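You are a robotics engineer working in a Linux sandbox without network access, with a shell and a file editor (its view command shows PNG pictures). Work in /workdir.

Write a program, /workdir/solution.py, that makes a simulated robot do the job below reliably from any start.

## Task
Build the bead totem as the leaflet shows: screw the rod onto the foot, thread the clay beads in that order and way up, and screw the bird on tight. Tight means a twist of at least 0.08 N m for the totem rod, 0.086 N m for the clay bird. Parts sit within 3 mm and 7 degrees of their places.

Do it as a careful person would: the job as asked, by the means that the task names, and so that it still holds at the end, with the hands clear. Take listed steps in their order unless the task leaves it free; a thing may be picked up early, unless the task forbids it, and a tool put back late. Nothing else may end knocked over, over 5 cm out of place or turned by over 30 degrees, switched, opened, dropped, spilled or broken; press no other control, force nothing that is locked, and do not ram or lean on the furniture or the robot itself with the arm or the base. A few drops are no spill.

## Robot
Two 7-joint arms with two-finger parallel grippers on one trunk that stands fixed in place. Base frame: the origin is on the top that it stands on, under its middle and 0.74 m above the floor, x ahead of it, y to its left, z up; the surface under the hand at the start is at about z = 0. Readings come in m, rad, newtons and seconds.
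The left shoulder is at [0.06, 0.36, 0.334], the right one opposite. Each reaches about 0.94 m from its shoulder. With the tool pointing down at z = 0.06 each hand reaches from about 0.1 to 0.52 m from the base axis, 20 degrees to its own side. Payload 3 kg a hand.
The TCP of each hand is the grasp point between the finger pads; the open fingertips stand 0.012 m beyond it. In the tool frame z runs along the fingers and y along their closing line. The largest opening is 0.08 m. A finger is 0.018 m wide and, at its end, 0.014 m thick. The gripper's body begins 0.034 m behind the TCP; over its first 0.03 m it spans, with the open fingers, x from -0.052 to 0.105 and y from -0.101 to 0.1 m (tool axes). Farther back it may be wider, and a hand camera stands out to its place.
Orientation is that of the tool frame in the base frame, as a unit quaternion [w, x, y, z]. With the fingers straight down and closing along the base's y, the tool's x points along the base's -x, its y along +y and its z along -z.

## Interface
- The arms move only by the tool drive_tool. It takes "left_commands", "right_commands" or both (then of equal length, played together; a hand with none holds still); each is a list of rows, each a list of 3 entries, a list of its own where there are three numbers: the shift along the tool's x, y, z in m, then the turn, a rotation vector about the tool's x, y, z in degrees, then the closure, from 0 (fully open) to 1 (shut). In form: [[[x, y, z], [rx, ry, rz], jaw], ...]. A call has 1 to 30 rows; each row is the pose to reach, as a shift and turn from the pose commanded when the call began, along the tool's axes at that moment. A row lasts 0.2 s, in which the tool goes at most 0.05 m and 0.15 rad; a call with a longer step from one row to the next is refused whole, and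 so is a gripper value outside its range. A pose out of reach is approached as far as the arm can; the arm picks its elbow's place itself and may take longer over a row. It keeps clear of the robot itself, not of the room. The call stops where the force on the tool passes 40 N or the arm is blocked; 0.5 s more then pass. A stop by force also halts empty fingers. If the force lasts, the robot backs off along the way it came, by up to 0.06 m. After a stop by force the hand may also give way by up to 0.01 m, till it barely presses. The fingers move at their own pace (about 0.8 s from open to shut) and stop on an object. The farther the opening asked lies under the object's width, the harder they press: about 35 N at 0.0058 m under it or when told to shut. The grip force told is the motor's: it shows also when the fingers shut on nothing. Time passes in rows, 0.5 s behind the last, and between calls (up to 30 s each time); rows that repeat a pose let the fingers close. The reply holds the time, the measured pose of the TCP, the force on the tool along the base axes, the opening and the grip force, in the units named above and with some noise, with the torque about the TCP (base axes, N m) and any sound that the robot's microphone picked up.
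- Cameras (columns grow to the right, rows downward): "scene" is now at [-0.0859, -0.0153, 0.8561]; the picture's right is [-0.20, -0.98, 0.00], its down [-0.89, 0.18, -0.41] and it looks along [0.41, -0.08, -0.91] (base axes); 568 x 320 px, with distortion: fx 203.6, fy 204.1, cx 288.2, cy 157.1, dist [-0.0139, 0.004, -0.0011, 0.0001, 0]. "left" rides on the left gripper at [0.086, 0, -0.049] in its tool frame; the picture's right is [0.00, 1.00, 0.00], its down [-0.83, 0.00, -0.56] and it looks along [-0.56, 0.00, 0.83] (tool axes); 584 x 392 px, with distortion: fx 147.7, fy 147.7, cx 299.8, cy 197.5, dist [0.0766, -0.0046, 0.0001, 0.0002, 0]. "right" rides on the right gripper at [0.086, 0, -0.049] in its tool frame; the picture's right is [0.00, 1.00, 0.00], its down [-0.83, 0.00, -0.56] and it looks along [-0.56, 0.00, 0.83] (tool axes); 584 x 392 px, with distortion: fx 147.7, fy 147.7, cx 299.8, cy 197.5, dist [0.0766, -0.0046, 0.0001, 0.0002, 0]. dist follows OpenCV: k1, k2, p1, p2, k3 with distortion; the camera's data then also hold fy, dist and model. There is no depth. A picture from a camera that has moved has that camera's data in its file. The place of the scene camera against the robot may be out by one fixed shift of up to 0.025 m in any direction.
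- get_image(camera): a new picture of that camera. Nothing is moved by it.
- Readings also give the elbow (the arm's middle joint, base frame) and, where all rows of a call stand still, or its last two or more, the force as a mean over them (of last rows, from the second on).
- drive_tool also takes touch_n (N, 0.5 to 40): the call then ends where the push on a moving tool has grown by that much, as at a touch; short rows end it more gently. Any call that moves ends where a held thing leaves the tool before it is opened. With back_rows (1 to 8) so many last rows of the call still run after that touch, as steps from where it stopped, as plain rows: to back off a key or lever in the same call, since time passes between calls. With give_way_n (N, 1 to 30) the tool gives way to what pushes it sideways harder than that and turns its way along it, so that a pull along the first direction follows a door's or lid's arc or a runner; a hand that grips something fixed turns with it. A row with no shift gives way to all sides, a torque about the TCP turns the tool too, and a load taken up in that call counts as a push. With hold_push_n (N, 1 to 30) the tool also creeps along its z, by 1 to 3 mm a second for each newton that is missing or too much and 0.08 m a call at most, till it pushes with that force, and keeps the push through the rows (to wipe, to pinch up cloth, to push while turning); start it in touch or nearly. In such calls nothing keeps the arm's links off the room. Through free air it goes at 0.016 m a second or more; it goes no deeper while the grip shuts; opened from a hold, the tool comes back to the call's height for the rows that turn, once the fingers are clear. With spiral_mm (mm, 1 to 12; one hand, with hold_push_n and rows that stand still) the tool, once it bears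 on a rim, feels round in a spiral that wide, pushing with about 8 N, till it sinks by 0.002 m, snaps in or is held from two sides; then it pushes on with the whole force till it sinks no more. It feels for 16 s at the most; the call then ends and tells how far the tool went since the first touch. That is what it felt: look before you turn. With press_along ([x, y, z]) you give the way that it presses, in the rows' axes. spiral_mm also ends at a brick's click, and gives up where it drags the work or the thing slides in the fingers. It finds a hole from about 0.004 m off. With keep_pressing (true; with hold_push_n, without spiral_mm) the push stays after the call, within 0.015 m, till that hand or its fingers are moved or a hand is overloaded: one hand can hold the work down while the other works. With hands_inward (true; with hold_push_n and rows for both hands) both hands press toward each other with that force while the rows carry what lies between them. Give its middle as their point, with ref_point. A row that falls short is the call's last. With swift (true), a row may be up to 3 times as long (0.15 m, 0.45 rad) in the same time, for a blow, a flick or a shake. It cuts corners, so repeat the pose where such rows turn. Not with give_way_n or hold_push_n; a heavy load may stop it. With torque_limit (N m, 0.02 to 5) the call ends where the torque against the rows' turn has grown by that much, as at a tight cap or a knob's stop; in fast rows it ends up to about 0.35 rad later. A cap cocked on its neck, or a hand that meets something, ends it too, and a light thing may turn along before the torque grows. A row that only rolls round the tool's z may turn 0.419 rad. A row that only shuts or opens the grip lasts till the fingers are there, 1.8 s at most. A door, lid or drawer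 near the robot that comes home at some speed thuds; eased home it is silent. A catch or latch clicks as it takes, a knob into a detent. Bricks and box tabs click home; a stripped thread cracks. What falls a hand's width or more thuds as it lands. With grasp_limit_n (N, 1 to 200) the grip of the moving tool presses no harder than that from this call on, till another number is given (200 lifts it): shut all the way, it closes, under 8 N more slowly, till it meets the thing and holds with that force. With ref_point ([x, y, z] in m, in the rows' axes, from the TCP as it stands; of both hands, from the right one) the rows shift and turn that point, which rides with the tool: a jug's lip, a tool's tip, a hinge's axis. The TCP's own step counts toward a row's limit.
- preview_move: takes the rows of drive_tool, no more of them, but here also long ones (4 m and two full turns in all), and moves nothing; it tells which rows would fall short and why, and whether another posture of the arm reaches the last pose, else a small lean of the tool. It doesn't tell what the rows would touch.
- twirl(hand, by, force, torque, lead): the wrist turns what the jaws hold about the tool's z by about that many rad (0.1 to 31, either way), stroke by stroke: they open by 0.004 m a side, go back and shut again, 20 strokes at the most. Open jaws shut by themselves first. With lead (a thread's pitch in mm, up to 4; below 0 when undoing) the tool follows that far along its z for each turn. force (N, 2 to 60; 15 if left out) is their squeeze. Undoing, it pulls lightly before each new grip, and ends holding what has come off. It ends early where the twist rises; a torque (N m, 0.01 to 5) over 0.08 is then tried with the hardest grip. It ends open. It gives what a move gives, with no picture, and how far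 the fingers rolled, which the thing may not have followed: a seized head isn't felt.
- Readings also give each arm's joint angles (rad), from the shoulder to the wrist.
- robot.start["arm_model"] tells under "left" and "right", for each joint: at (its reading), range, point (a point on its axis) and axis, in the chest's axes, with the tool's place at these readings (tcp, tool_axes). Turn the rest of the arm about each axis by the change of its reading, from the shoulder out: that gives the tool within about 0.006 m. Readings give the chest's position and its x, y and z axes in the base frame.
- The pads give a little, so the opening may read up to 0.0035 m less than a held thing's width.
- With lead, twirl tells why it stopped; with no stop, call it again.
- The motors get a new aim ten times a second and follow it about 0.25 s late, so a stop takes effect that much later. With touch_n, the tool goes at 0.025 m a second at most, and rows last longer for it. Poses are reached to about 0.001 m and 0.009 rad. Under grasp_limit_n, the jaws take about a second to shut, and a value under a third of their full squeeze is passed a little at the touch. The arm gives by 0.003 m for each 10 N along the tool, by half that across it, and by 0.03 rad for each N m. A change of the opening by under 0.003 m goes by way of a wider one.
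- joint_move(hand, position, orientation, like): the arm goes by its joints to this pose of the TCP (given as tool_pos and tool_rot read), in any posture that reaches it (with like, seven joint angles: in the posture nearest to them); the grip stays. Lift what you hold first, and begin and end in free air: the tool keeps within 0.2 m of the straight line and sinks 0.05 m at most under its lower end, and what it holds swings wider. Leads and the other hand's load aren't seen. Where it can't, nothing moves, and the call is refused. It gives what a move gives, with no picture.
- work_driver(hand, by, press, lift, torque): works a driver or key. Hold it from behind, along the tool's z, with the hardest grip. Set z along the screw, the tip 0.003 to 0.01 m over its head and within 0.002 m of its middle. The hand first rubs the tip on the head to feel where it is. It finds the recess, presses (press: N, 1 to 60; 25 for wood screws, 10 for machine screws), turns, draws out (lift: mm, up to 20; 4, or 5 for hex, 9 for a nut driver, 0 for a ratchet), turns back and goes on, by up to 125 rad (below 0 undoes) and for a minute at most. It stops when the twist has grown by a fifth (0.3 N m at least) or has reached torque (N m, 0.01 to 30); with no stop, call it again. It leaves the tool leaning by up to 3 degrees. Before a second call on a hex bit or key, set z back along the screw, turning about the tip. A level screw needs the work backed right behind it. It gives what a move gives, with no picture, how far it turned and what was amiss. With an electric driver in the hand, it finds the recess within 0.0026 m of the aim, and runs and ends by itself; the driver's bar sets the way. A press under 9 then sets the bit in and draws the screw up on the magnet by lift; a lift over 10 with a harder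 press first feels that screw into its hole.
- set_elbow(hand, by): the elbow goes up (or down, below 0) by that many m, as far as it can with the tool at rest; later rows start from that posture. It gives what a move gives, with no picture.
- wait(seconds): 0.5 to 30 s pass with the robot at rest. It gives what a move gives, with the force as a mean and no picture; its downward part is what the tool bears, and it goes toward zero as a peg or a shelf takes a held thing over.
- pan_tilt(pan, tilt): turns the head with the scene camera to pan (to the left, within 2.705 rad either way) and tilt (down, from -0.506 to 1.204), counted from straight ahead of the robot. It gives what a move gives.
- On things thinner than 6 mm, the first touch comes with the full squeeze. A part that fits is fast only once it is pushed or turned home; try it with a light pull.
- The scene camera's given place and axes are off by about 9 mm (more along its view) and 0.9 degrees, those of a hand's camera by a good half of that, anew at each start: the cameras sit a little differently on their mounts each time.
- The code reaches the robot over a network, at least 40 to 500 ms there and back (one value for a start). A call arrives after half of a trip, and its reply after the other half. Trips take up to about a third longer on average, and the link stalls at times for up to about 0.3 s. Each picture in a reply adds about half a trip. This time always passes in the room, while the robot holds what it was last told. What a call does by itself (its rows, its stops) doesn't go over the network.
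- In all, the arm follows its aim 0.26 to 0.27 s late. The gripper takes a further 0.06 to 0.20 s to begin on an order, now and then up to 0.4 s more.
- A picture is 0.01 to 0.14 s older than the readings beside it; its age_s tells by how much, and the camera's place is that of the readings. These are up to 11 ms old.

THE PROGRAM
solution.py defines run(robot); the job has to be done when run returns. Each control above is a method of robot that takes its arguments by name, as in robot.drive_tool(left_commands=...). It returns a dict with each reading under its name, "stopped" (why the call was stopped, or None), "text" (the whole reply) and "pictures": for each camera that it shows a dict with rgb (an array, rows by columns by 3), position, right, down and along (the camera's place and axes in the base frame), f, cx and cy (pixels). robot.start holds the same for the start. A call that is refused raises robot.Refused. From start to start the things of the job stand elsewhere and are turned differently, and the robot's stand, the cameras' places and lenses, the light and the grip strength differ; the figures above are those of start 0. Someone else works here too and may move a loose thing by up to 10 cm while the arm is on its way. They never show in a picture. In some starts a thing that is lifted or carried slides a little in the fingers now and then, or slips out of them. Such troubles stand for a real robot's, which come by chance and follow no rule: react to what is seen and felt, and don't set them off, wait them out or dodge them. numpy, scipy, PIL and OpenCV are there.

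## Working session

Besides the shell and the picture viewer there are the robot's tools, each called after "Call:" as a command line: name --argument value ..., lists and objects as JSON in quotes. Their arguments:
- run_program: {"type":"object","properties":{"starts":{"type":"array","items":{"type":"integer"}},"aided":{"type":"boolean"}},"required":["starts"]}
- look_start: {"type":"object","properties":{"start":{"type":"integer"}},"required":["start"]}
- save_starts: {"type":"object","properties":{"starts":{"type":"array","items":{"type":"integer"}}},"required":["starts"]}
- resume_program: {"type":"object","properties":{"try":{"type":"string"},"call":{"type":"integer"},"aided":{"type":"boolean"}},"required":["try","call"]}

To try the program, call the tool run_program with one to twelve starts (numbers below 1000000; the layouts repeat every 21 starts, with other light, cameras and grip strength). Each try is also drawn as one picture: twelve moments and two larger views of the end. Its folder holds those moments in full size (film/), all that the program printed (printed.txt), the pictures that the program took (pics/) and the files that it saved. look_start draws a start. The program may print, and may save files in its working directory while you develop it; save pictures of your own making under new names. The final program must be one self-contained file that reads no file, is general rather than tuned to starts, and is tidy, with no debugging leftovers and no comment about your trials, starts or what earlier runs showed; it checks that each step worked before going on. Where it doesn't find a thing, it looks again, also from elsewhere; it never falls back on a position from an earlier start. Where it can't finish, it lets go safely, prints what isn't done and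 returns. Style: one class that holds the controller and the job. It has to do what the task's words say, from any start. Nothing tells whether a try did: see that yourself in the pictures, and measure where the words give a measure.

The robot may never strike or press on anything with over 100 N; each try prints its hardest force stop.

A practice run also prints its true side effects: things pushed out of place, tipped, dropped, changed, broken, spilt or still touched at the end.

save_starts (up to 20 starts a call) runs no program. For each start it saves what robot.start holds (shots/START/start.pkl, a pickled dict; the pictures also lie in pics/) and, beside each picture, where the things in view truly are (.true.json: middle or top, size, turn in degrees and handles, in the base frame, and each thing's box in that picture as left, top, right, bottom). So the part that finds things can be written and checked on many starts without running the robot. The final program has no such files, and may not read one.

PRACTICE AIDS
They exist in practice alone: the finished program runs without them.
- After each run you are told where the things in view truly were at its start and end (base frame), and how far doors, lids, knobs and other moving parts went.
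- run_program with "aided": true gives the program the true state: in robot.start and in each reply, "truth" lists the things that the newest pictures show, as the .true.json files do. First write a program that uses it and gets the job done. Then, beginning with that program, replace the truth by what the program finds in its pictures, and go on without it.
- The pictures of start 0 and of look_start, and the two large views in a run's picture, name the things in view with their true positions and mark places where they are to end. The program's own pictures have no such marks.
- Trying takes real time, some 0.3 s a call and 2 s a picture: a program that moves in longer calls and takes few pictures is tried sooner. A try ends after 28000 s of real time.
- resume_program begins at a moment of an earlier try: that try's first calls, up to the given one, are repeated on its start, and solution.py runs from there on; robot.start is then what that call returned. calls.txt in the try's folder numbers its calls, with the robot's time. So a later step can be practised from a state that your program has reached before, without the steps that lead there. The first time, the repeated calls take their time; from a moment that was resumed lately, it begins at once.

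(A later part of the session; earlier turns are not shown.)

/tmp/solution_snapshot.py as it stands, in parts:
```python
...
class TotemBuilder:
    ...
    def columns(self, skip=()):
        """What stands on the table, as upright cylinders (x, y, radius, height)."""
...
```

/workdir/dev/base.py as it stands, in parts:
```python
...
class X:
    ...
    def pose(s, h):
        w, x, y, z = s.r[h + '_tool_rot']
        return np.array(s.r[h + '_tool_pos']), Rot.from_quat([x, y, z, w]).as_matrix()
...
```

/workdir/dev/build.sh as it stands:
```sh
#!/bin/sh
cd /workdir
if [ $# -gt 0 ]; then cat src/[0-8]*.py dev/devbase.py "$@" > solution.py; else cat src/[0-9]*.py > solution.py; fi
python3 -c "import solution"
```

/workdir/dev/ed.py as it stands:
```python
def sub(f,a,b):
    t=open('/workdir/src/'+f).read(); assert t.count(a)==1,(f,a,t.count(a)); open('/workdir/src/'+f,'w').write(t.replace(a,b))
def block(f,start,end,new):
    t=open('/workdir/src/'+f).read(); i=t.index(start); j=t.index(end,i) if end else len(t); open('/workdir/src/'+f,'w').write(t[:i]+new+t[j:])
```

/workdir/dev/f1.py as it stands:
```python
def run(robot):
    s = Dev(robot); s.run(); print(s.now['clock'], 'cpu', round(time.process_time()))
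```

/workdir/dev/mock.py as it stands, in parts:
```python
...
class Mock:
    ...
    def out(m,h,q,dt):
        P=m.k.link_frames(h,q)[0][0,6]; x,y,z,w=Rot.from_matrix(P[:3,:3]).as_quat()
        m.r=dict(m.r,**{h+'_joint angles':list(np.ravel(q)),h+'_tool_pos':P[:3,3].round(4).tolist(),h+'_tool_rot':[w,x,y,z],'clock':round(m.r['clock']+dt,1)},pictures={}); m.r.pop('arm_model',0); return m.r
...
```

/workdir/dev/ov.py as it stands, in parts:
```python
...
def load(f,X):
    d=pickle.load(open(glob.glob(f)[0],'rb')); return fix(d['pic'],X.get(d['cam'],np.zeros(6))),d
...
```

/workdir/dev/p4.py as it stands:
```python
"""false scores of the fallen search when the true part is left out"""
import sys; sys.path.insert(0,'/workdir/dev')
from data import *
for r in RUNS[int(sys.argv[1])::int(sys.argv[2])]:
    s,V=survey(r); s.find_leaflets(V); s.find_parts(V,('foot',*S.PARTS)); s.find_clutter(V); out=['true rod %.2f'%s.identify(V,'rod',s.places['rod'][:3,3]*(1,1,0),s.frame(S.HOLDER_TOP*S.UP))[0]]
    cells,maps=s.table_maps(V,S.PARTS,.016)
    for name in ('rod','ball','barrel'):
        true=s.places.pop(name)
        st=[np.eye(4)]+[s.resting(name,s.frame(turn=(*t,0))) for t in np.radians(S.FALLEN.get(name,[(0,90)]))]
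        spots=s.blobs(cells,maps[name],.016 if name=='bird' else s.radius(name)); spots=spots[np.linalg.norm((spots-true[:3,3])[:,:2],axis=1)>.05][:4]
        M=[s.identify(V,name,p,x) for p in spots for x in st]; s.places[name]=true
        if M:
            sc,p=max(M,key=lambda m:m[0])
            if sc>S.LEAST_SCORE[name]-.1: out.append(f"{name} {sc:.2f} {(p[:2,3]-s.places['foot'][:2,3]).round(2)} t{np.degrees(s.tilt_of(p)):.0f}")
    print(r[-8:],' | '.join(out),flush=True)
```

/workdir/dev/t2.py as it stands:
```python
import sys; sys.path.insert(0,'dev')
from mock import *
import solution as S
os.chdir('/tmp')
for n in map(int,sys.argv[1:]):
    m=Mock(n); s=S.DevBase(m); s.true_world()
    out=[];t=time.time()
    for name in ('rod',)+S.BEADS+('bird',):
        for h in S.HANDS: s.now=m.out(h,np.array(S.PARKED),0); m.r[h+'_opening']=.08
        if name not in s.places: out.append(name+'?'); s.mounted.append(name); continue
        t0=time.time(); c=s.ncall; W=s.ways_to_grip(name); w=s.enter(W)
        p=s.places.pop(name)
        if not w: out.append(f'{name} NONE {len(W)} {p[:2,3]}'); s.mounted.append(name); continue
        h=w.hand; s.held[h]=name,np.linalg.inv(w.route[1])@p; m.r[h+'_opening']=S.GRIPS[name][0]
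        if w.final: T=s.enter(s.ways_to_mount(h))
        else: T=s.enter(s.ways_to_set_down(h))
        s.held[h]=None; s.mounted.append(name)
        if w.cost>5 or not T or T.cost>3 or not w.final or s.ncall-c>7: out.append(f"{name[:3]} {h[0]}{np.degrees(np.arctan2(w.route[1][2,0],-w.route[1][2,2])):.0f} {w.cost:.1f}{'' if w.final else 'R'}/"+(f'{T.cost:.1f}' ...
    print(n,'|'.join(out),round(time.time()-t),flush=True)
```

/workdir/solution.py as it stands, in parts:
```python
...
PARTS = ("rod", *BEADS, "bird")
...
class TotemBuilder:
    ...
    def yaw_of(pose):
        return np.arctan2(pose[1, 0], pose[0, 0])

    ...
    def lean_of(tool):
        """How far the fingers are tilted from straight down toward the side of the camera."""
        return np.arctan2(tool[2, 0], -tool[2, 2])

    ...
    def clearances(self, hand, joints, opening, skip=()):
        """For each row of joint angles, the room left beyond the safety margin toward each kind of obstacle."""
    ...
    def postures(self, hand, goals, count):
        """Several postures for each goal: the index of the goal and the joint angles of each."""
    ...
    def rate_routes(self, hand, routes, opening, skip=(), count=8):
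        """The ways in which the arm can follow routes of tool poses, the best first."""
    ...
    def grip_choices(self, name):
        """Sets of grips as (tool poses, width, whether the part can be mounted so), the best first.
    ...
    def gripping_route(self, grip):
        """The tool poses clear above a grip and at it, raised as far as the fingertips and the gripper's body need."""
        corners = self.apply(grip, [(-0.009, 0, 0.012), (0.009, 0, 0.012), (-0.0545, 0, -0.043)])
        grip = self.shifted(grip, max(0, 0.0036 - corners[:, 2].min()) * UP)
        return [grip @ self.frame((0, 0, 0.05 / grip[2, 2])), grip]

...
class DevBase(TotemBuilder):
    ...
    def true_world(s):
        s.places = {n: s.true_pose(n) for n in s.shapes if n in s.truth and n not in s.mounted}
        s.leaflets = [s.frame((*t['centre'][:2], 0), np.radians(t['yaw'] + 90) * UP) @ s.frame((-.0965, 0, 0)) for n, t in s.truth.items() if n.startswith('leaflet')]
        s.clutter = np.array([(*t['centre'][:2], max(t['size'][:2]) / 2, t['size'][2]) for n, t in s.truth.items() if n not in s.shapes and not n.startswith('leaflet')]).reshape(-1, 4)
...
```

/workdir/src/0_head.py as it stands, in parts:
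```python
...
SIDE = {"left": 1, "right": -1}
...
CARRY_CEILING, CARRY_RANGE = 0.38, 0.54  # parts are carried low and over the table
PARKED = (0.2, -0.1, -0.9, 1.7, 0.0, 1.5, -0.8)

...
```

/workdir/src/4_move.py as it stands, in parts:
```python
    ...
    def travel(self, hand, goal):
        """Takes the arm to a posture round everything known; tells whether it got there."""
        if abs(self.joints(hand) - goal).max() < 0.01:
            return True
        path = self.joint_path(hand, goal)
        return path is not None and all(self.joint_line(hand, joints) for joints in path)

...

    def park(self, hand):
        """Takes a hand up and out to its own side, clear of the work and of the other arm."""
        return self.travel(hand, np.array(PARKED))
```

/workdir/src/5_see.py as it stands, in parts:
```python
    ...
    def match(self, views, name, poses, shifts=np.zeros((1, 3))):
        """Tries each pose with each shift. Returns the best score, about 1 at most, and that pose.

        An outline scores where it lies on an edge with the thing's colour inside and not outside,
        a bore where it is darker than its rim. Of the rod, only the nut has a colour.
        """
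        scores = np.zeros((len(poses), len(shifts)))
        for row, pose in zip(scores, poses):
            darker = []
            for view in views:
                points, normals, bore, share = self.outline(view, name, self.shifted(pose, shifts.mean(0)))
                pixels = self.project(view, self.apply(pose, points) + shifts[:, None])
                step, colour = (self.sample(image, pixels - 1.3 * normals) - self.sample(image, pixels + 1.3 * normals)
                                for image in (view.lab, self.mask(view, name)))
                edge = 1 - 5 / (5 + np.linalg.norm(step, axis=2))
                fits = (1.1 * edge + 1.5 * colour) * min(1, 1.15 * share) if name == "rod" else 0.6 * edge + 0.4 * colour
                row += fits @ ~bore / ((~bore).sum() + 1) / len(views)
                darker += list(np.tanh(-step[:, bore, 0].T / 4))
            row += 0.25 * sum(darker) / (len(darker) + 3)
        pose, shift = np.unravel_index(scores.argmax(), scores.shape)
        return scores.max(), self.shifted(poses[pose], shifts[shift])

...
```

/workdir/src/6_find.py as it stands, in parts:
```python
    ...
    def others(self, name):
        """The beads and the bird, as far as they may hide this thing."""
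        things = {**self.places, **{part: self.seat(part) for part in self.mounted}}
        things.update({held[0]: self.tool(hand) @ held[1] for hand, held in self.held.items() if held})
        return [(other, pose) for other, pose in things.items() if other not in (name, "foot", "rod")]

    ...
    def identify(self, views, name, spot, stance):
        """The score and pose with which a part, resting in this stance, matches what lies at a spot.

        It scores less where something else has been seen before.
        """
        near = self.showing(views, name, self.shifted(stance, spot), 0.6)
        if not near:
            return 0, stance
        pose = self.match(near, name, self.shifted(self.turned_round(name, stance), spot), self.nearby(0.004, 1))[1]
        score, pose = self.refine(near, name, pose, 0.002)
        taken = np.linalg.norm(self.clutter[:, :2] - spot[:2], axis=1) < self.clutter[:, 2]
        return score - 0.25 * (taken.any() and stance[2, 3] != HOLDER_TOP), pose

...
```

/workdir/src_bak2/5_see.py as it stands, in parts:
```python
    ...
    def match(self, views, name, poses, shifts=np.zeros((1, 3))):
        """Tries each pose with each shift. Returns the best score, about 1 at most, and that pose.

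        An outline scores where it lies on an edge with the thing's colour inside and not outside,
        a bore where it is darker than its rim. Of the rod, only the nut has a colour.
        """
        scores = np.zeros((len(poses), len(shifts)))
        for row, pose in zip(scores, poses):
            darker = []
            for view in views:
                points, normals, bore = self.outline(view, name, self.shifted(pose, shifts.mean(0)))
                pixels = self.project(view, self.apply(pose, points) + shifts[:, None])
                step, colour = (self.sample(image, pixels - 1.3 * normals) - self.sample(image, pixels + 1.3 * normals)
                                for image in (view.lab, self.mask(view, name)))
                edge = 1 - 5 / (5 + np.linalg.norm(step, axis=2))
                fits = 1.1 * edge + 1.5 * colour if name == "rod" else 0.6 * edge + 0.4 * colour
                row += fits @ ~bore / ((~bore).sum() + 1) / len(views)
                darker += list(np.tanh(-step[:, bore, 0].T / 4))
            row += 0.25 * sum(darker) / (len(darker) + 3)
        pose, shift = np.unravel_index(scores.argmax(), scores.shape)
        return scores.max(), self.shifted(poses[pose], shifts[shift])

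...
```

```bash
cd /workdir; cat dev/devbase.py; cat dev/p1.py; python3 - <<'E'
import sys; sys.path.insert(0,'dev')
from ed import *
sub('src/5_see.py','''                fits = (1.1 * edge + 1.5 * colour) * min(1, 1.15 * share) if name == "rod" else 0.6 * edge + 0.4 * colour
''','''                fits = 1.1 * edge + 1.5 * colour if name == "rod" else 0.6 * edge + 0.4 * colour
                if name == "rod" and pose[2, 2] < 0.5:
                    fits *= min(1, 1.15 * share)
''')
E
dev/build.sh dev/log.py dev/f1.py; export OMP_NUM_THREADS=1; (python3 dev/p4.py 0 2 > /tmp/a0 2>&1 & python3 dev/p4.py 1 2 > /tmp/a1 2>&1; wait); cat /tmp/a0 /tmp/a1
```

```text
import pickle, time, traceback
class DevBase(TotemBuilder):
    def __init__(s, robot):
        if 'arm_model' not in robot.start:
            r=[[-2.86234, 2.86234], [-1.72788, 1.72788], [-2.86234, 2.86234], [0.10472, 3.03687], [-2.86234, 2.86234], [-0.57596, 3.12414], [-3.64774, 2.07694]]
            robot.start['arm_model']={h:dict(range=r,point=[[.06,.36*SIDE[h],0]]) for h in HANDS}
        s.f = open('log.txt', 'w'); s.truth = {}; s.ncall = 0; s.seen(robot.start); s.last = {}
        np.set_printoptions(precision=4, suppress=True, linewidth=200)
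        super().__init__(robot)
    def log(s, *a): print(*a, file=s.f, flush=True)
    def seen(s, r):
        for t in r.get('truth') or []:
            n = t['name'].split()[1] if t['name'].startswith(('clay', 'totem')) else t['name'] + (str(int(t['centre'][1] > .25)) if t['name'] == 'leaflet' else str(round(t['centre'][0], 2)))
            s.truth[n] = t
    def changes(s):
        for n, t in s.truth.items():
            v = (t['centre'], t['yaw'], t['tilt'])
            if n in s.last and s.last[n] != v: s.log('        T', n, *v)
            s.last[n] = v
    def command(s, control, **a):
        h = a.get('hand') or ('left' if 'left_commands' in a else 'right' if 'right_commands' in a else getattr(s, 'lh', 'left')); s.lh = h
        try: st = super().command(control, **a)
        except s.robot.Refused as e:
            s.log('  REFUSED', control, h, str(e)[:60], np.round(a.get('like', []), 2)); raise
        s.ncall += 1; r = s.now; s.seen(r)
        ex = {k: v for k, v in r.items() if not k.startswith(('left_', 'right_', 'chest', 'head', 'truth', 'pict', 'text', 'clock', 'stopped in', 'stops so', 'hardest')) and v and 'joints allow' not in k}
        if 'stopped' in ex: ex['stopped'] = ex['stopped'].split(';')[0]
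        who = '/'.join(f.name for f in traceback.extract_stack()[-6:-1] if f.name not in ('command', 'add', 'move', 'attempt', 'joint_line', '<genexpr>', 'run', 'build', '_run_code', '<module>', '_run_module_as_main'))
        s.log(f'#{s.ncall}', r['clock'], who, h[0], r[h + '_tool_pos'], 'F', r.get(h + '_mean force', r[h + '_force']), 'o', r[h + '_opening'], r[h + '_finger_force'], ex or '', *([r[h + '_joint angles'], np.round(a['like'], 2)] if st and 'like' in a else []))
        s.changes()
        return st
    def raw(s, cam, tag=''):
        r = s.robot.get_image(camera=cam); s.seen(r); s.ncall += 1
        s.save(r['pictures'][cam], cam, tag); s.changes()
        return r['pictures'][cam]
    def save(s, pic, cam, tag):
        pickle.dump(dict(pic=pic, cam=cam, truth=dict(s.truth), r={k: v for k, v in s.now.items() if k not in ('pictures', 'truth')}, state={k: getattr(s, k) for k in ('places', 'held', 'mounted', 'leaflets', 'clutter', 'camera_error', 'jaw')}), open(f'p{s.ncall:03d}_{cam}_{tag}.pkl', 'wb'))
    def true_pose(s, n):
        t = s.truth[n]; return s.frame((*t['centre'][:2], t['foot_top_z'][0]), np.radians(t['yaw']) * UP) @ s.frame((BIRD_OFF if n == 'bird' else 0, 0, 0))
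    def true_world(s):
        s.places = {n: s.true_pose(n) for n in s.shapes if n in s.truth and n not in s.mounted}
        s.leaflets = [s.frame((*t['centre'][:2], 0), np.radians(t['yaw'] + 90) * UP) @ s.frame((-.0965, 0, 0)) for n, t in s.truth.items() if n.startswith('leaflet')]
        s.clutter = np.array([(*t['centre'][:2], max(t['size'][:2]) / 2, t['size'][2]) for n, t in s.truth.items() if n not in s.shapes and not n.startswith('leaflet')]).reshape(-1, 4)
BIRD_OFF = 0.0
from data import *
for r in RUNS[int(sys.argv[1])::int(sys.argv[2])]:
    t=time.time(); s,V=survey(r); s.true_world(); T=dict(s.places); s.places={}; s.leaflets=[]; o=[]
    for h in S.HANDS:
        e=s.camera_error[h]; ok=s.calibrate(h,[v for v in V if v.hand==h]); d=np.linalg.inv(e)@s.camera_error[h]; o.append(f'{ok:d} {np.linalg.norm(d[:3,3])*1000:.1f}')
    s.find_leaflets(V); R={}; I=s.identify
    def ident(v,n,spot,st): x=I(v,n,spot,st); R.setdefault(n,[]).append(x[0]); return x
    s.identify=ident; s.find_parts(V,('foot',)+S.PARTS)
    if len(sys.argv)>3: R={}; s.find_parts(V,S.PARTS,fallen=True)
    for n in R:
        q=sorted(R[n]+[0])[::-1]; e=np.linalg.norm((s.places[n]-T[n])[:3,3])*1000 if n in s.places else 999
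        o.append(f"{n[:3]} {q[0]*100:.0f}/{q[1]*100:.0f}"+(f"/{q[2]*100:.0f}" if n=="rod" else "")+(f' ERR{e:.0f}' if e>3 else ''))
    s.find_clutter(V); print(r[-3:],'|'.join(o),len(s.leaflets),len(s.clutter),round(time.time()-t),flush=True)
4_start0 true rod 0.82 | barrel 0.66 [-0.22  0.43] t0
_start12 true rod 0.89
4_start6 true rod 0.89
_start21 true rod 0.87 | barrel 0.69 [-0.22  0.43] t0
Traceback (most recent call last):
  File "/workdir/dev/p4.py", line 5, in <module>
    s,V=survey(r); s.find_leaflets(V); s.find_parts(V,('foot',*S.PARTS)); s.find_clutter(V); out=['true rod %.2f'%s.identify(V,'rod',s.places['rod'][:3,3]*(1,1,0),s.frame(S.HOLDER_TOP*S.UP))[0]]
                                                                                                                                     ~~~~~~~~^^^^^^^
KeyError: 'rod'
_start10 true rod 0.89
4_start3 true rod 0.85
4_start7 true rod 0.88
_start22 true rod 0.80
_start25 true rod 0.82
_start27 true rod 0.84
_start30 true rod 0.86
_start36 true rod 0.79
_start41 true rod 0.88Traceback (most recent call last):
  File "<stdin>", line 3, in <module>
  File "/workdir/dev/ed.py", line 2, in sub
    t=open('/workdir/src/'+f).read(); assert t.count(a)==1,(f,a,t.count(a)); open('/workdir/src/'+f,'w').write(t.replace(a,b))
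      ~~~~^^^^^^^^^^^^^^^^^^^
FileNotFoundError: [Errno 2] No such file or directory: '/workdir/src/src/5_see.py'
```

```bash
cd /workdir; cat dev/ed.py; python3 - <<'E'
import sys; sys.path.insert(0,'dev')
from ed import *
sub('5_see.py','''                fits = (1.1 * edge + 1.5 * colour) * min(1, 1.15 * share) if name == "rod" else 0.6 * edge + 0.4 * colour
''','''                fits = 1.1 * edge + 1.5 * colour if name == "rod" else 0.6 * edge + 0.4 * colour
                if name == "rod" and pose[2, 2] < 0.5:
                    fits *= min(1, 1.15 * share)
''')
E
dev/build.sh dev/log.py dev/f1.py; export OMP_NUM_THREADS=1; (python3 dev/p4.py 0 2 > /tmp/a0 2>&1 & python3 dev/p4.py 1 2 > /tmp/a1 2>&1; wait); cat /tmp/a0 /tmp/a1
```

```text
def sub(f,a,b):
    t=open('/workdir/src/'+f).read(); assert t.count(a)==1,(f,a,t.count(a)); open('/workdir/src/'+f,'w').write(t.replace(a,b))
def block(f,start,end,new):
    t=open('/workdir/src/'+f).read(); i=t.index(start); j=t.index(end,i) if end else len(t); open('/workdir/src/'+f,'w').write(t[:i]+new+t[j:])
4_start0 true rod 0.91 | barrel 0.66 [-0.22  0.43] t0
_start12 true rod 0.98
4_start6 true rod 0.99
_start21 true rod 0.98 | barrel 0.69 [-0.22  0.43] t0
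_start23 true rod 0.83
_start26 true rod 1.01 | rod 0.74 [-0.06  0.16] t0 | barrel 0.68 [-0.22 -0.23] t0
_start28 true rod 1.01
_start33 true rod 1.00
_start39 true rod 0.99
_start10 true rod 0.98
4_start3 true rod 1.03
4_start7 true rod 1.04
_start22 true rod 0.94
_start25 true rod 0.95
_start27 true rod 0.92
_start30 true rod 1.02
_start36 true rod 0.95
_start41 true rod 0.96
```

```bash
cd /workdir; python3 - <<'E'
import sys; sys.path.insert(0,'dev')
from ed import *
sub('6_find.py','''        taken = np.linalg.norm(self.clutter[:, :2] - spot[:2], axis=1) < self.clutter[:, 2]
''','''        others = self.columns(skip=(name, "foot", "totem"))
        taken = np.linalg.norm(others[:, :2] - spot[:2], axis=1) < others[:, 2]
''')
E
dev/build.sh dev/log.py dev/f1.py; export OMP_NUM_THREADS=1; (python3 dev/p1.py 0 2 > /tmp/a0 2>&1 & python3 dev/p1.py 1 2 > /tmp/a1 2>&1; wait); cat /tmp/a0 /tmp/a1 | cut -c1-230
```

```text
rt0 1 0.0|1 0.0|foo 71/16|rod 89/80/49|dru 108/21|bal 111/44|flo 105/0|bow 112/0|bar 107/66|blo 98/0|whe 108/0|con 99/0|bir 79/27 2 10 7
t12 1 0.0|1 0.0|foo 68/29|rod 98/83/57|dru 106/19|bal 110/47|flo 102/0|bow 110/0|bar 102/64|blo 97/0|whe 109/0|con 111/0|bir 78/27 2 14 6
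rt6 1 0.0|1 0.0|foo 67/15|rod 99/80/54|dru 114/20|bal 113/18|flo 103/0|bow 114/0|bar 105/62|blo 97/0|whe 109/0|con 108/0|bir 77/26 2 12 6
t21 1 0.0|1 0.0|foo 71/14|rod 98/87/53|dru 109/22|bal 112/45|flo 100/0|bow 111/0|bar 107/69|blo 98/0|whe 108/0|con 99/0|bir 82/28 2 11 6
t23 1 0.0|1 0.0|foo 68/12|rod 83/79/55|dru 105/20|bal 108/44|flo 98/0|bow 110/0|bar 103/50|blo 92/0|whe 105/0|con 108/0|bir 81/25 2 11 6
t26 1 0.0|1 0.0|foo 70/26|rod 100/84/71|dru 99/19|bal 109/45|flo 105/0|bow 112/0|bar 103/68|blo 99/0|whe 109/0|con 112/0|bir 85/27 2 14 6
t28 1 0.0|1 0.0|foo 70/18|rod 107/92/58|dru 95/19|bal 111/47|flo 105/0|bow 113/0|bar 104/64|blo 97/0|whe 111/0|con 105/0|bir 83/28 2 12 7
t33 1 0.0|1 0.0|foo 68/21|rod 100/84/51|dru 109/17|bal 109/54|flo 102/0|bow 112/0|bar 107/60|blo 99/0|whe 110/0|con 111/0|bir 78/29 2 11 7
t39 1 0.0|1 0.0|foo 68/17|rod 99/86/61|dru 102/21|bal 107/15|flo 102/0|bow 112/0|bar 107/61|blo 100/0|whe 108/0|con 110/0|bir 82/23 2 16 6
t10 1 0.0|1 0.0|foo 70/24|rod 97/83/59|dru 106/28|bal 109/45|flo 105/0|bow 112/0|bar 98/52|blo 96/0|whe 107/0|con 110/0|bir 75/28 2 14 7
rt3 1 0.0|1 0.0|foo 70/22|rod 103/90/59|dru 114/18|bal 114/53|flo 100/0|bow 107/0|bar 107/64|blo 93/0|whe 108/0|con 110/0|bir 80/28 2 12 6
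rt7 1 0.0|1 0.0|foo 70/12|rod 104/86/53|dru 96/18|bal 112/34|flo 106/0|bow 110/0|bar 104/55|blo 94/0|whe 107/0|con 107/0|bir 82/31 2 10 7
t22 1 0.0|1 0.0|foo 71/15|rod 93/86/55|dru 107/18|bal 103/17|flo 100/0|bow 113/0|bar 104/58|blo 93/0|whe 107/0|con 110/0|bir 81/27 2 12 6
t25 1 0.0|1 0.0|foo 72/16|rod 96/85/59|dru 103/21|bal 113/46|flo 106/0|bow 113/0|bar 102/63|blo 96/0|whe 108/0|con 111/0|bir 85/29 2 11 6
t27 1 0.0|1 0.0|foo 69/19|rod 92/82/52|dru 112/20|bal 113/45|flo 103/0|bow 111/0|bar 106/58|blo 99/0|whe 106/0|con 107/0|bir 74/30 2 12 7
t30 1 0.0|1 0.0|foo 68/12|rod 102/90/65|dru 110/17|bal 108/42|flo 102/0|bow 111/0|bar 106/56|blo 91/0|whe 107/0|con 111/0|bir 84/29 2 12 7
t36 1 0.0|1 0.0|foo 67/12|rod 95/88/61|dru 99/20|bal 106/48|flo 91/0|bow 111/0|bar 100/60|blo 94/0|whe 104/0|con 107/0|bir 81/31 2 11 7
t41 1 0.0|1 0.0|foo 70/25|rod 96/85/55|dru 104/24|bal 112/46|flo 103/0|bow 112/0|bar 105/57|blo 97/0|whe 106/0|con 107/0|bir 81/28 2 13 7
```

```bash
cd /workdir; export OMP_NUM_THREADS=1; (python3 dev/t2.py 0 2 4 6 8 10 12 14 16 18 20 > /tmp/a0 2>&1 & python3 dev/t2.py 1 3 5 7 9 11 13 15 17 19 > /tmp/a1 2>&1; wait); cat /tmp/a0 /tmp/a1 | cut -c1-260
```

```text
0 rod r0 6.0/2.1 m4 3s|flo l-15 4.0/1.8 m8 4s|bow l42 5.2/0.1 m4 2s 18
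2 rod r0 6.0/2.1 m4 3s|blo l-27 12.6R/1.1 m6 2s 18
4 rod r0 6.0/2.1 m4 3s|bar l-25 6.9/2.0 m7 4s 18
6 flo l-15 7.0/2.0 m8 3s|bir r45 12.1R/0.5 m3 3s 20
8  18
10 bir r55 15.7R/2.4 m6 3s 17
12 flo l42 7.0/0.2 m7 3s|block NONE 0 [ 0.156 -0.228] 19
14  17
16  17
18 rod r0 6.0/2.1 m4 3s|whe l42 7.0/0.0 m4 2s 19
20 con l0 1.1/0.1 m8 2s 19
1 rod r0 6.0/2.1 m4 3s|blo l30 5.2/0.7 m7 2s 19
3 bow l0 2.2/0.5 m9 3s|con l-25 5.9/0.1 m4 2s 19
5 blo l-25 6.7/1.1 m6 2s 16
7 bal l-25 5.5/2.4 m7 2s 17
9 bir l20 10.1R/0.3 m3 3s 19
11  18
13  17
15 whe l-25 4.9/1.8 m8 2s 17
17 bow l0 1.7/0.5 m9 3s 19
19 rod r0 6.0/2.1 m4 3s 19
```

```bash
cd /workdir; grep -n "ADD" runs/022_start54/log.txt; awk '/ADD block/,/ADD wheel/' runs/022_start54/log.txt | cut -c1-200 | head -30; cat dev/mock.py; diff <(sed -n '/def gripping_route/,/def ways_to_grip/p' src_bak2/7_skills.py) <(sed -n '/def gripping_route/,/def ways_to_grip/p' src/7_skills.py)
```

```text
53:==== ADD rod cpu 9
162:==== ADD drum cpu 13
251:==== ADD ball cpu 16
320:==== ADD flower cpu 19
384:==== ADD bowl cpu 26
457:==== ADD barrel cpu 29
526:==== ADD block cpu 31
588:==== ADD block cpu 37
657:==== ADD wheel cpu 39
719:==== ADD cone cpu 41
775:==== ADD bird cpu 43
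==== ADD block cpu 31
#340 611.9 enter/travel l [0.6153, 0.381, 0.6049] F [0.4, -0.6, 0.4] o 0.0797 0.1 
#341 614.4 enter/travel l [0.3866, -0.0397, 0.7079] F [0.5, 0.1, 0.7] o 0.0797 0.2 
#342 617.3 approach/enter/travel l [0.1949, -0.2333, 0.0667] F [-0.3, 1.1, 0.4] o 0.0797 0.1 
#343 618.4 pick/approach/look l [0.1951, -0.2333, 0.0669] F [0.02, -0.25, -0.04] o 0.0797 0.0 
   refine block 1 1.08 [ 0.1566 -0.229   0.    ] yaw 70 tilt 0
#345 619.9 pick l [0.1907, -0.2343, 0.0612] F [0.11, 0.02, -0.17] o 0.0639 0.1 
#346 622.7 pick l [0.163, -0.2313, 0.0209] F [-0.4, -0.2, -0.2] o 0.0639 0.1 {'left hand out of reach, approached as far as the arm can': "row 2 (row 2: the arm would meet the robot's body; short by 0
#347 623.8 pick/look l [0.1629, -0.2313, 0.021] F [-0.2, -0.01, 0.21] o 0.0639 0.1 
#349 624.8 pick/settle l [0.163, -0.2308, 0.0204] F [-0.1, 0.4, -0.3] o 0.0639 0.1 {'left hand out of reach, approached as far as the arm can': "row 1 (row 1: the arm would meet the robot's body; shor
#350 625.6 pick/settle l [0.1629, -0.2309, 0.0205] F [0.2, 0.1, -0.3] o 0.0639 0.1 {'left hand out of reach, approached as far as the arm can': "row 1 (row 1: the arm would meet the robot's body; shor
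#351 626.4 pick/settle l [0.1629, -0.2309, 0.0205] F [-0.1, 0.0, 0.9] o 0.0639 0.0 {'left hand out of reach, approached as far as the arm can': "row 1 (row 1: the arm would meet the robot's body; shor
#352 627.2 pick/settle l [0.163, -0.2309, 0.0205] F [1.3, 0.5, 0.2] o 0.0639 0.1 {'left hand out of reach, approached as far as the arm can': "row 1 (row 1: the arm would meet the robot's body; short 
#353 628.8 pick/set_jaw l [0.163, -0.2308, 0.0205] F [0.0, 0.12, 0.24] o 0.0317 21.1 
        T block [0.153, -0.229, 0.01] 83.0 0
#354 631.0 pick l [0.1933, -0.2338, 0.0655] F [0.02, -0.07, 0.04] o 0.0317 21.0 
        T block [0.183, -0.232, 0.055] 82.0 0
#355 632.1 pick/look l [0.1933, -0.2338, 0.0654] F [-0.17, 0.37, -0.37] o 0.0317 21.0 
   check_grip block 0.49 [ 0.1878 -0.2321  0.0334]
   check_grip block 0.41 [ 0.1868 -0.232   0.0421]
#357 635.1 approach/enter/travel l [0.4347, -0.1915, 0.1714] F [0.3, -0.3, 0.9] o 0.0317 21.0 
        T block [0.432, -0.187, 0.153] 79.0 30
#358 638.2 approach/enter/travel l [0.3256, 0.0854, 0.0716] F [-0.2, -0.7, -0.5] o 0.0317 21.1 
        T block [0.315, 0.091, 0.057] 60.0 2
#359 639.3 free_hands/set_down/approach/look l [0.3256, 0.0854, 0.0721] F [-0.16, 0.13, -0.35] o 0.0317 21.0 
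   check_grip block 0.45 [0.3193 0.0898 0.0366]
   check_grip block 0.21 [0.3202 0.0893 0.0488]
SLID [-0.0141  0.0008  0.0334]
#361 641.2 approach/enter/travel l [0.3228, 0.0841, 0.0856] F [-0.5, -1.0, -1.5] o 0.0317 21.1 
        T block [0.317, 0.093, 0.07] 30.0 4
"""kinematic stand-in, only to catch crashes"""
import sys,os,pickle,json,time; sys.path.insert(0,'/workdir')
import numpy as np, solution as S
from scipy.spatial.transform import Rotation as Rot
class Mock:
    class Refused(Exception): pass
    def __init__(m,n):
        m.start=pickle.load(open(f'/workdir/shots/{n}/start.pkl','rb'))
        m.T=[t for c in ['scene','left','right'] for t in json.load(open(f'/workdir/shots/{n}/pics/000_{c}.true.json'))['things']]
        rod=[t for t in m.T if t['name']=='totem rod'][0]['centre']; fx,fy=rod[0]-.04,rod[1]+.29
        mk=lambda name,x,y,size,yaw=-90:dict(name=name,centre=[x,y,size[2]/2],size=size,yaw=yaw,tilt=0,foot_top_z=[0,size[2]])
        m.T+=[mk('totem foot',fx,fy,[.136,.136,.043]),mk('leaflet',fx+.309,fy+.62,[.42,.193,.265]),mk('thumb nut',fx+.008,fy+.385,[.028,.028,.016]),mk('thumb nut',fx-.055,fy+.395,[.028,.028,.016]),mk('wick',fx+.07,fy+.435,[.06,.02,.012]),mk('mold foot',fx+.01,fy+.62,[.15,.1,.118])]
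        if n==1: m.T.append(mk('clay flower bead',.217,-.387,[.052,.052,.016],-33))
        m.start['truth']=m.T; m.r=dict(m.start); m.k=S.TotemBuilder(m)
    def out(m,h,q,dt):
        P=m.k.link_frames(h,q)[0][0,6]; x,y,z,w=Rot.from_matrix(P[:3,:3]).as_quat()
        m.r=dict(m.r,**{h+'_joint angles':list(np.ravel(q)),h+'_tool_pos':P[:3,3].round(4).tolist(),h+'_tool_rot':[w,x,y,z],'clock':round(m.r['clock']+dt,1)},pictures={}); m.r.pop('arm_model',0); return m.r
    def drive_tool(m,**a):
        for h in S.HANDS:
            if h+'_commands' in a:
                rows=a[h+'_commands']; json.dumps(rows); assert len(rows)<=30
                q=m.r[h+'_joint angles']; P=m.k.link_frames(h,q)[0][0,6]
                for d,w,j in rows: q,_=m.k.solve(h,q,P@m.k.frame(d,np.radians(w)))
                m.r[h+'_opening']=max(.055,.08*(1-j)); m.out(h,q,.7+.2*len(rows))
        return m.r
    def joint_move(m,hand,position,orientation,like): return m.out(hand,like,3)
    def wait(m,seconds): return m.r
    def get_image(m,camera): return m.start
if __name__=='__main__':
    os.makedirs('/tmp/mock',exist_ok=True); os.chdir('/tmp/mock'); t=time.time(); m=Mock(int(sys.argv[1])); S.run(m); print('ok',m.r['clock'],time.time()-t)
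2,4c2,4
<         """The tool poses clear above a grip and at it, raised as far as the fingertips need."""
<         tips = self.apply(grip, [(x, 0, 0.012) for x in (-0.009, 0.009)])
<         grip = self.shifted(grip, max(0, 0.002 - tips[:, 2].min()) * UP)
---
>         """The tool poses clear above a grip and at it, raised as far as the fingertips and the gripper's body need."""
>         corners = self.apply(grip, [(-0.009, 0, 0.012), (0.009, 0, 0.012), (-0.0545, 0, -0.043)])
>         grip = self.shifted(grip, max(0, 0.0036 - corners[:, 2].min()) * UP)
```

```bash
cd /workdir; grep "#346\|#349" runs/022_start54/log.txt | cut -c1-500; cat > dev/t3.py <<'E'
import sys; sys.path.insert(0,'dev')
from mock import *
import solution as S
os.chdir('/tmp')
n=int(sys.argv[1]); name=sys.argv[2]
m=Mock(n); s=S.DevBase(m); s.true_world()
for h in S.HANDS: s.now=m.out(h,np.array(S.PARKED),0); m.r[h+'_opening']=.08
for p in S.PARTS[:S.PARTS.index(name)]: s.places.pop(p,0); s.mounted.append(p)
print({k:v[:2,3].round(3) for k,v in s.places.items()}, np.degrees(s.yaw_of(s.places[name])))
for rank,(grips,width,final) in enumerate(s.grip_choices(name)):
    routes=np.array([s.gripping_route(g) for g in grips]); op=min(.08,width+.02)
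    for h in S.HANDS:
        i,q=s.postures(h,routes[:,1],30)
        if not len(i): print(rank,h,'no ik'); continue
        C=s.clearances(h,q,op,(name,)); k=np.argsort(-C.min(1))[:1]
        W=s.rate_routes(h,routes,op,skip=(name,),count=30)
        for j in k: print(rank,h,len(W),'lean',round(np.degrees(s.lean_of(routes[i[j],1]))),'yaw',round(np.degrees(s.yaw_of(routes[i[j],1]))),routes[i[j],1][:3,3],(C[j]*1000).round())
E
python3 dev/t3.py 12 block
```

```text
#346 622.7 pick l [0.163, -0.2313, 0.0209] F [-0.4, -0.2, -0.2] o 0.0639 0.1 {'left hand out of reach, approached as far as the arm can': "row 2 (row 2: the arm would meet the robot's body; short by 0.003 m and 0.0 rad)"}
#349 624.8 pick/settle l [0.163, -0.2308, 0.0204] F [-0.1, 0.4, -0.3] o 0.0639 0.1 {'left hand out of reach, approached as far as the arm can': "row 1 (row 1: the arm would meet the robot's body; short by 0.006 m and 0.0 rad)"}
{'foot': array([ 0.23, -0.1 ]), 'wheel': array([0.295, 0.211]), 'cone': array([ 0.303, -0.261]), 'block': array([ 0.156, -0.228]), 'bird': array([0.162, 0.023])} 71.00000000000001
0 left 0 lean 0 yaw 71 [ 0.156  -0.228   0.0156] [ 11.   4.  42.  20.   3. 160.  99. 394.   3.]
0 right 0 lean 0 yaw 71 [ 0.156  -0.228   0.0156] [ 11.  54.  42.  20. 393.   8.  91. 394.   3.]
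1 left 0 lean -15 yaw 71 [ 0.1563 -0.2273  0.0175] [ -2.  22.  33.  36.   8. 153.  93. 382.  19.]
1 right 0 lean -15 yaw 71 [ 0.1563 -0.2273  0.0175] [ -2.   4.  33.  36. 247.  24.  70. 382.  19.]
2 left 0 lean 42 yaw 161 [ 0.1579 -0.2287  0.0185] [ -2.  31.  11.   4.  -3. 185. 100. 420. -13.]
2 right 0 lean 42 yaw 161 [ 0.1579 -0.2287  0.0185] [ -2.   0.  11.   4. 372.  -6. 101. 420. -13.]
3 left 0 lean -20 yaw 105 [ 0.1555 -0.226   0.018 ] [ 13.  35.  24.  11.  12. 143.  85. 364.   4.]
3 right 0 lean -20 yaw 15 [ 0.158  -0.2275  0.018 ] [ 13.  35.  24.  39. 369.  26.  72. 385.  20.]
4 left 3 lean -27 yaw 105 [ 0.1553 -0.2254  0.0184] [  1.  26.  11.   3.  19. 145.  76. 360.  10.]
4 right 0 lean -27 yaw 105 [ 0.1553 -0.2254  0.0184] [  9.  26.  11.   4. 282.  15.  78. 360.  10.]
5 left 0 lean 60 yaw 161 [ 0.1609 -0.2297  0.0293] [ -5.  26.   1.  15.   9. 195.  79. 428.  -2.]
5 right 0 lean 60 yaw 161 [ 0.1609 -0.2297  0.0293] [ -5.  26.   1.  15. 338.   6.  98. 428.  -2.]
```

```bash
cd /workdir; sed -i 's/,(C\[j\]\*1000).round())/,(C[j]*1000).round(),q[j].round(2),s.joint_room(h,q[j]).round(3))/; s/k=np.argsort(-C.min(1))\[:1\]/sl=np.min([s.joint_room(h,q),q[:,3]-.67,q[:,5]+.47],0); k=np.argsort(-np.minimum(C.min(1),(sl-.025)\/10))[:2]/' dev/t3.py; python3 dev/t3.py 12 block; python3 -c "
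import pickle;print(pickle.load(open('shots/12/start.pkl','rb'))['arm_model']['left']['range'])"
```

```text
{'foot': array([ 0.23, -0.1 ]), 'wheel': array([0.295, 0.211]), 'cone': array([ 0.303, -0.261]), 'block': array([ 0.156, -0.228]), 'bird': array([0.162, 0.023])} 71.00000000000001
0 left 0 lean 0 yaw 71 [ 0.156  -0.228   0.0156] [ 11.   4.  42.  20.   3. 160.  99. 394.   3.] [ 1.23  0.69  0.17  2.   -0.23  0.48 -0.34] 1.04
0 left 0 lean 0 yaw 71 [ 0.156  -0.228   0.0156] [ 11.  14.  42.  20.   3. 160.  99. 394.   3.] [ 1.38  0.68  0.03  2.   -0.04  0.46 -0.47] 1.036
0 right 0 lean 0 yaw 71 [ 0.156  -0.228   0.0156] [ 11.  54.  42.  20. 393.   8.  91. 394.   3.] [ 0.36  0.3   0.21  2.93 -2.49  0.1  -1.33] 0.109
0 right 0 lean 0 yaw 71 [ 0.156  -0.228   0.0156] [ 11.  27.  42.  20. 393.   8.  89. 394.   3.] [ 0.61  0.31  0.08  2.89 -2.69  0.06 -1.01] 0.151
1 left 0 lean -15 yaw 71 [ 0.1563 -0.2273  0.0175] [ -2.  22.  33.  36.   8. 153.  93. 382.  19.] [ 1.53  0.66 -0.06  2.09  0.78  0.21 -1.17] 0.782
1 left 0 lean -15 yaw 71 [ 0.1563 -0.2273  0.0175] [ -2.  22.  33.  36.   9. 152.  93. 382.  19.] [ 1.52  0.66 -0.05  2.09  0.76  0.2  -1.15] 0.777
1 right 0 lean -15 yaw 71 [ 0.1563 -0.2273  0.0175] [ -2.   4.  33.  36. 247.  24.  70. 382.  19.] [-2.7  -0.57 -2.33  2.85  1.93 -0.43  1.22] 0.144
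1 right 0 lean 15 yaw -109 [ 0.1563 -0.2273  0.0175] [ 18. -10.  38.   5. 252. -18.  73. 412. -25.] [ 0.58  0.51  0.68  2.82  2.08 -0.36 -2.07] 0.214
2 left 0 lean 42 yaw 161 [ 0.1579 -0.2287  0.0185] [ -2.  31.  11.   4.  -3. 185. 100. 420. -13.] [0.89 0.95 0.43 1.6  0.23 1.14 0.76] 0.781
2 left 0 lean 42 yaw 161 [ 0.1579 -0.2287  0.0185] [ -2.  35.  11.   4.  -3. 186.  99. 420. -13.] [1.21 0.89 0.05 1.58 0.56 1.23 0.57] 0.839
2 right 0 lean 42 yaw 161 [ 0.1579 -0.2287  0.0185] [ -2.   0.  11.   4. 372.  -6. 101. 420. -13.] [ 0.38  0.25  0.19  2.99  0.95  0.64 -0.07] 0.048
2 right 0 lean 42 yaw 161 [ 0.1579 -0.2287  0.0185] [ -2.  -0.  11.   4. 372.  -6. 102. 420. -13.] [ 0.7   0.25 -0.09  2.98  1.04  0.71 -0.12] 0.059
3 left 0 lean -20 yaw 105 [ 0.1555 -0.226   0.018 ] [ 13.  35.  24.  11.  12. 143.  85. 364.   4.] [ 1.53  0.67 -0.06  2.2   0.29 -0.08 -0.12] 0.5
3 left 0 lean 20 yaw -75 [ 0.1555 -0.226   0.018 ] [ 13.  35.  34.  13.  12. 145.  76. 398.   4.] [ 1.57  0.68 -0.06  2.18  0.55 -0.06 -3.48] 0.166
3 right 0 lean 0 yaw 26 [ 0.156 -0.228  0.016] [ 29.  51.  42.  21. 384.  11.  90. 391.   6.] [ 0.4   0.3   0.19  2.92 -2.51  0.1  -0.5 ] 0.115
3 right 0 lean 0 yaw 26 [ 0.156 -0.228  0.016] [ 29.  54.  42.  21. 384.   9.  91. 391.   6.] [ 0.36  0.3   0.21  2.93 -2.49  0.1  -0.54] 0.109
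4 left 3 lean -27 yaw 105 [ 0.1553 -0.2254  0.0184] [  1.  26.  11.   3.  19. 145.  76. 360.  10.] [ 1.37  0.72  0.18  2.18  0.74 -0.29 -0.59] 0.283
4 left 3 lean -27 yaw 105 [ 0.1553 -0.2254  0.0184] [  1.  26.  11.  14.  18. 150.  75. 360.  10.] [ 1.29  0.74  0.3   2.12  1.   -0.32 -0.88] 0.252
4 right 0 lean -27 yaw 105 [ 0.1553 -0.2254  0.0184] [  9.  26.  11.   4. 282.  15.  78. 360.  10.] [-0.08 -0.95  2.12  3.    1.41  0.89  1.78] 0.037
4 right 0 lean 35 yaw -154 [ 0.1591 -0.2265  0.0186] [  6.   1.  19.  44. 310.  22. 100. 376.  11.] [0.48 0.22 0.29 2.99 0.25 0.54 0.08] 0.046
5 left 0 lean 60 yaw 161 [ 0.1609 -0.2297  0.0293] [ -5.  26.   1.  15.   9. 195.  79. 428.  -2.] [ 1.4   1.1  -0.34  1.28  0.96  1.75  0.45] 0.625
5 left 0 lean 60 yaw 161 [ 0.1609 -0.2297  0.0293] [ -5.  26.   1.  15.   9. 194.  94. 428.  -2.] [0.75 1.18 0.6  1.34 0.2  1.46 0.8 ] 0.552
5 right 0 lean 60 yaw 161 [ 0.1609 -0.2297  0.0293] [ -5.  26.   1.  15. 338.   6.  98. 428.  -2.] [ 1.23  0.53 -0.7   2.79  1.03  1.28 -0.27] 0.242
5 right 0 lean 60 yaw 161 [ 0.1609 -0.2297  0.0293] [ -5.  26.   1.  15. 429.   6. 102. 428.  -2.] [-0.43  0.48  0.62  2.88  0.34  0.82  0.24] 0.162
[[-2.86234, 2.86234], [-1.72788, 1.72788], [-2.86234, 2.86234], [0.10472, 3.03687], [-2.86234, 2.86234], [-0.57596, 3.12414], [-3.64774, 2.07694]]
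```

```bash
cd /workdir; cat >> dev/t3.py <<'E'
grips,width,final=next(s.grip_choices(name)); routes=np.array([s.gripping_route(g) for g in grips])
for h in S.HANDS:
  for e in (0,1):
    i,q=s.postures(h,routes[:,e],60); C=s.clearances(h,q,.052,(name,))
    for j in np.argsort(-C.min(1))[:3]: print(h,e,i[j],(C[j]*1000).round(),q[j].round(2))
E
python3 dev/t3.py 12 block | tail -12
```

```text
left 0 0 [ 13.  36.  92.  37. -14. 157. 100. 394.   3.] [ 1.54  0.57 -0.13  2.03  0.13  0.55 -0.58]
left 0 0 [ 13.  38.  92.  37. -14. 157. 100. 394.   3.] [ 1.6   0.57 -0.18  2.03  0.19  0.56 -0.62]
left 0 0 [ 13.  15.  92.  37. -14. 158. 100. 394.   3.] [ 1.07  0.59  0.33  2.02 -0.34  0.58 -0.26]
left 1 0 [ 11.  13.  42.  20.   3. 160.  99. 394.   3.] [ 1.37  0.68  0.04  2.   -0.05  0.47 -0.46]
left 1 0 [ 11.  11.  42.  20.   3. 160.  99. 394.   3.] [ 1.34  0.68  0.06  2.   -0.09  0.47 -0.43]
left 1 0 [ 11.  25.  42.  20.   3. 160.  99. 394.   3.] [ 1.54  0.68 -0.12  2.    0.16  0.47 -0.6 ]
right 0 0 [ 13. -11.  92.  37. 303.   6.  82. 394.   3.] [ 0.53  0.1   0.61  2.93  2.73 -0.15  0.3 ]
right 0 0 [ 13. -18.  92.  37. 296. -11.  82. 394.   3.] [ 0.28  0.1   0.96  2.97  2.5  -0.14  0.63]
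right 0 3 [ 16.  68.  92.   2. 376. -28.  82. 398. -39.] [ 1.72  0.11 -1.11  2.99 -2.4  -0.14  0.2 ]
right 1 0 [ 11.  62.  42.  20. 393.   3.  91. 394.   3.] [ 0.26  0.31  0.28  2.94 -2.43  0.13 -1.42]
right 1 0 [ 11.  56.  42.  20. 393.   8.  91. 394.   3.] [ 0.33  0.3   0.23  2.93 -2.47  0.11 -1.35]
right 1 0 [ 11.  48.  42.  20. 393.   8.  90. 394.   3.] [ 0.43  0.3   0.17  2.92 -2.53  0.09 -1.25]
```

```bash
cd /workdir; python3 - <<'E'
import sys; sys.path.insert(0,'dev')
from ed import *
sub('4_move.py','''    def park(self, hand):
        """Takes a hand up and out to its own side, clear of the work and of the other arm."""
        return self.travel(hand, np.array(PARKED))
''','''    def park(self, hand):
        """Takes a hand up and out to its own side, with the narrow side of the shoulder toward the nearest part."""
        x, y = min((pose[:2, 3] - self.shoulders[hand] for pose in self.places.values()),
                   key=np.linalg.norm, default=(1, 0))
        swing = SIDE[hand] * np.clip(np.arctan2(y, x), -1.5, 1.5)
        return self.travel(hand, PARKED + swing * np.array([-1, 0, 1, 0, 0, 0, 0]))
''')
sub('0_head.py','PARKED = (0.2, -0.1, -0.9,','PARKED = (0.0, -0.1, -0.7,')
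t=open('dev/t2.py').read().replace("for h in S.HANDS: s.now=m.out(h,np.array(S.PARKED),0); m.r[h+'_opening']=.08","for h in S.HANDS: s.now=m.out(h,np.array(S.PARKED),0); m.r[h+'_opening']=.08\n        for h in S.HANDS: s.park(h)");open('dev/t2.py','w').write(t)
t=open('dev/t3.py').read().replace("print({k:","[s.park(h) for h in S.HANDS]; print({k:");open('dev/t3.py','w').write(t)
E
dev/build.sh dev/log.py dev/f1.py; export OMP_NUM_THREADS=1; (python3 dev/t2.py 0 2 4 6 8 10 12 14 16 18 20 > /tmp/a0 2>&1 & python3 dev/t2.py 1 3 5 7 9 11 13 15 17 19 > /tmp/a1 2>&1; wait); cat /tmp/a0 /tmp/a1 | cut -c1-260
```

```text
0 rod r0 6.0/2.1 m4 3s|flo l-15 3.9/1.5 m8 2s|bow l42 5.4/0.1 m4 2s 19
2 rod r0 6.0/2.1 m4 3s|blo l-27 12.6R/1.1 m5 2s 19
4 rod r0 6.0/2.1 m4 3s|bar l-25 7.0/2.0 m7 3s 18
6 rod l42 15.2R/0.3 m4 2s|bal l0 4.8/2.2 m10 3s|flo l-15 7.1/3.8 m5 2s|bir r45 12.1R/0.5 m4 3s 19
8  18
10 bir r55 15.7R/2.5 m5 3s 18
12 rod l-15 14.0R/0.4 m5 2s|flo r42 8.2/0.1 m10 7s 22
14  18
16 bal l-15 3.9/0.9 m8 3s 18
18 rod r0 6.0/2.1 m4 3s|whe l42 7.0/0.0 m4 2s 17
20  17
1 rod r0 6.0/2.1 m4 3s|flo l-25 4.8/4.5 m3 2s|blo l0 2.6/1.5 m8 2s 19
3 bow l0 3.2/0.5 m8 3s|con l-25 6.1/0.1 m5 2s 20
5 blo l-25 6.8/1.4 m6 2s 17
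7 bal l-25 5.5/6.3 m5 3s 17
9 bir l20 10.2R/0.3 m3 3s 19
11  18
13  17
15 whe l-25 4.5/1.8 m8 2s 18
17  21
19 rod r0 6.0/2.1 m4 3s|bal r0 3.0/1.6 m8 2s 18
```

```bash
cd /workdir; python3 - <<'E'
import sys; sys.path.insert(0,'dev')
from ed import *
block('4_move.py','    def park(self, hand):',None,'''    def park(self, hand):
        """Takes a hand up and out to its own side, with the narrow side of the shoulder toward the next part."""
        x, y = next((self.places[name][:2, 3] - self.shoulders[hand] for name in PARTS if name in self.places), (1, 0))
        swing = SIDE[hand] * np.clip(np.arctan2(y, x), -1.5, 1.5)
        return self.travel(hand, PARKED + swing * np.array([-1, 0, 1, 0, 0, 0, 0]))

''')
E
dev/build.sh dev/log.py dev/f1.py; export OMP_NUM_THREADS=1; (python3 dev/t2.py 0 2 4 6 8 10 12 14 16 18 20 > /tmp/a0 2>&1 & python3 dev/t2.py 1 3 5 7 9 11 13 15 17 19 > /tmp/a1 2>&1; wait); cat /tmp/a0 /tmp/a1 | cut -c1-260
```

```text
0 rod r0 6.0/2.1 m4 3s|flo l-15 4.1/2.3 m8 2s|bow l42 5.3/0.1 m4 2s 18
2 rod r0 6.0/2.1 m4 3s|blo l-27 12.6R/1.1 m6 2s 18
4 rod r0 6.0/2.1 m4 3s 16
6 rod l-15 14.4R/0.1 m5 2s|bal l0 3.5/2.1 m9 3s|flo l-15 6.9/3.9 m4 2s|bir r45 12.1R/0.5 m4 3s 18
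8  16
10 bir r55 15.7R/2.4 m5 3s 17
12 rod l-15 14.4R/0.4 m5 2s|flo l0 2.9/0.8 m8 3s 19
14 con l-15 3.2/0.0 m8 2s 18
16  17
18 rod r0 6.0/2.1 m4 3s|whe l42 6.9/0.0 m4 3s 19
20  19
1 rod r0 6.0/2.1 m4 3s|flo l-25 4.8/5.3 m4 2s 19
3 con l-25 5.9/0.1 m4 2s 21
5 blo l-25 6.8/1.4 m5 2s 16
7 bal l-25 5.5/2.4 m6 3s 17
9 bir l20 10.1R/0.3 m4 3s 18
11  19
13  17
15  17
17 bow l0 1.6/0.5 m9 2s 17
19 rod r0 6.0/2.1 m4 3s|con l-15 2.4/0.0 m9 3s 21
```

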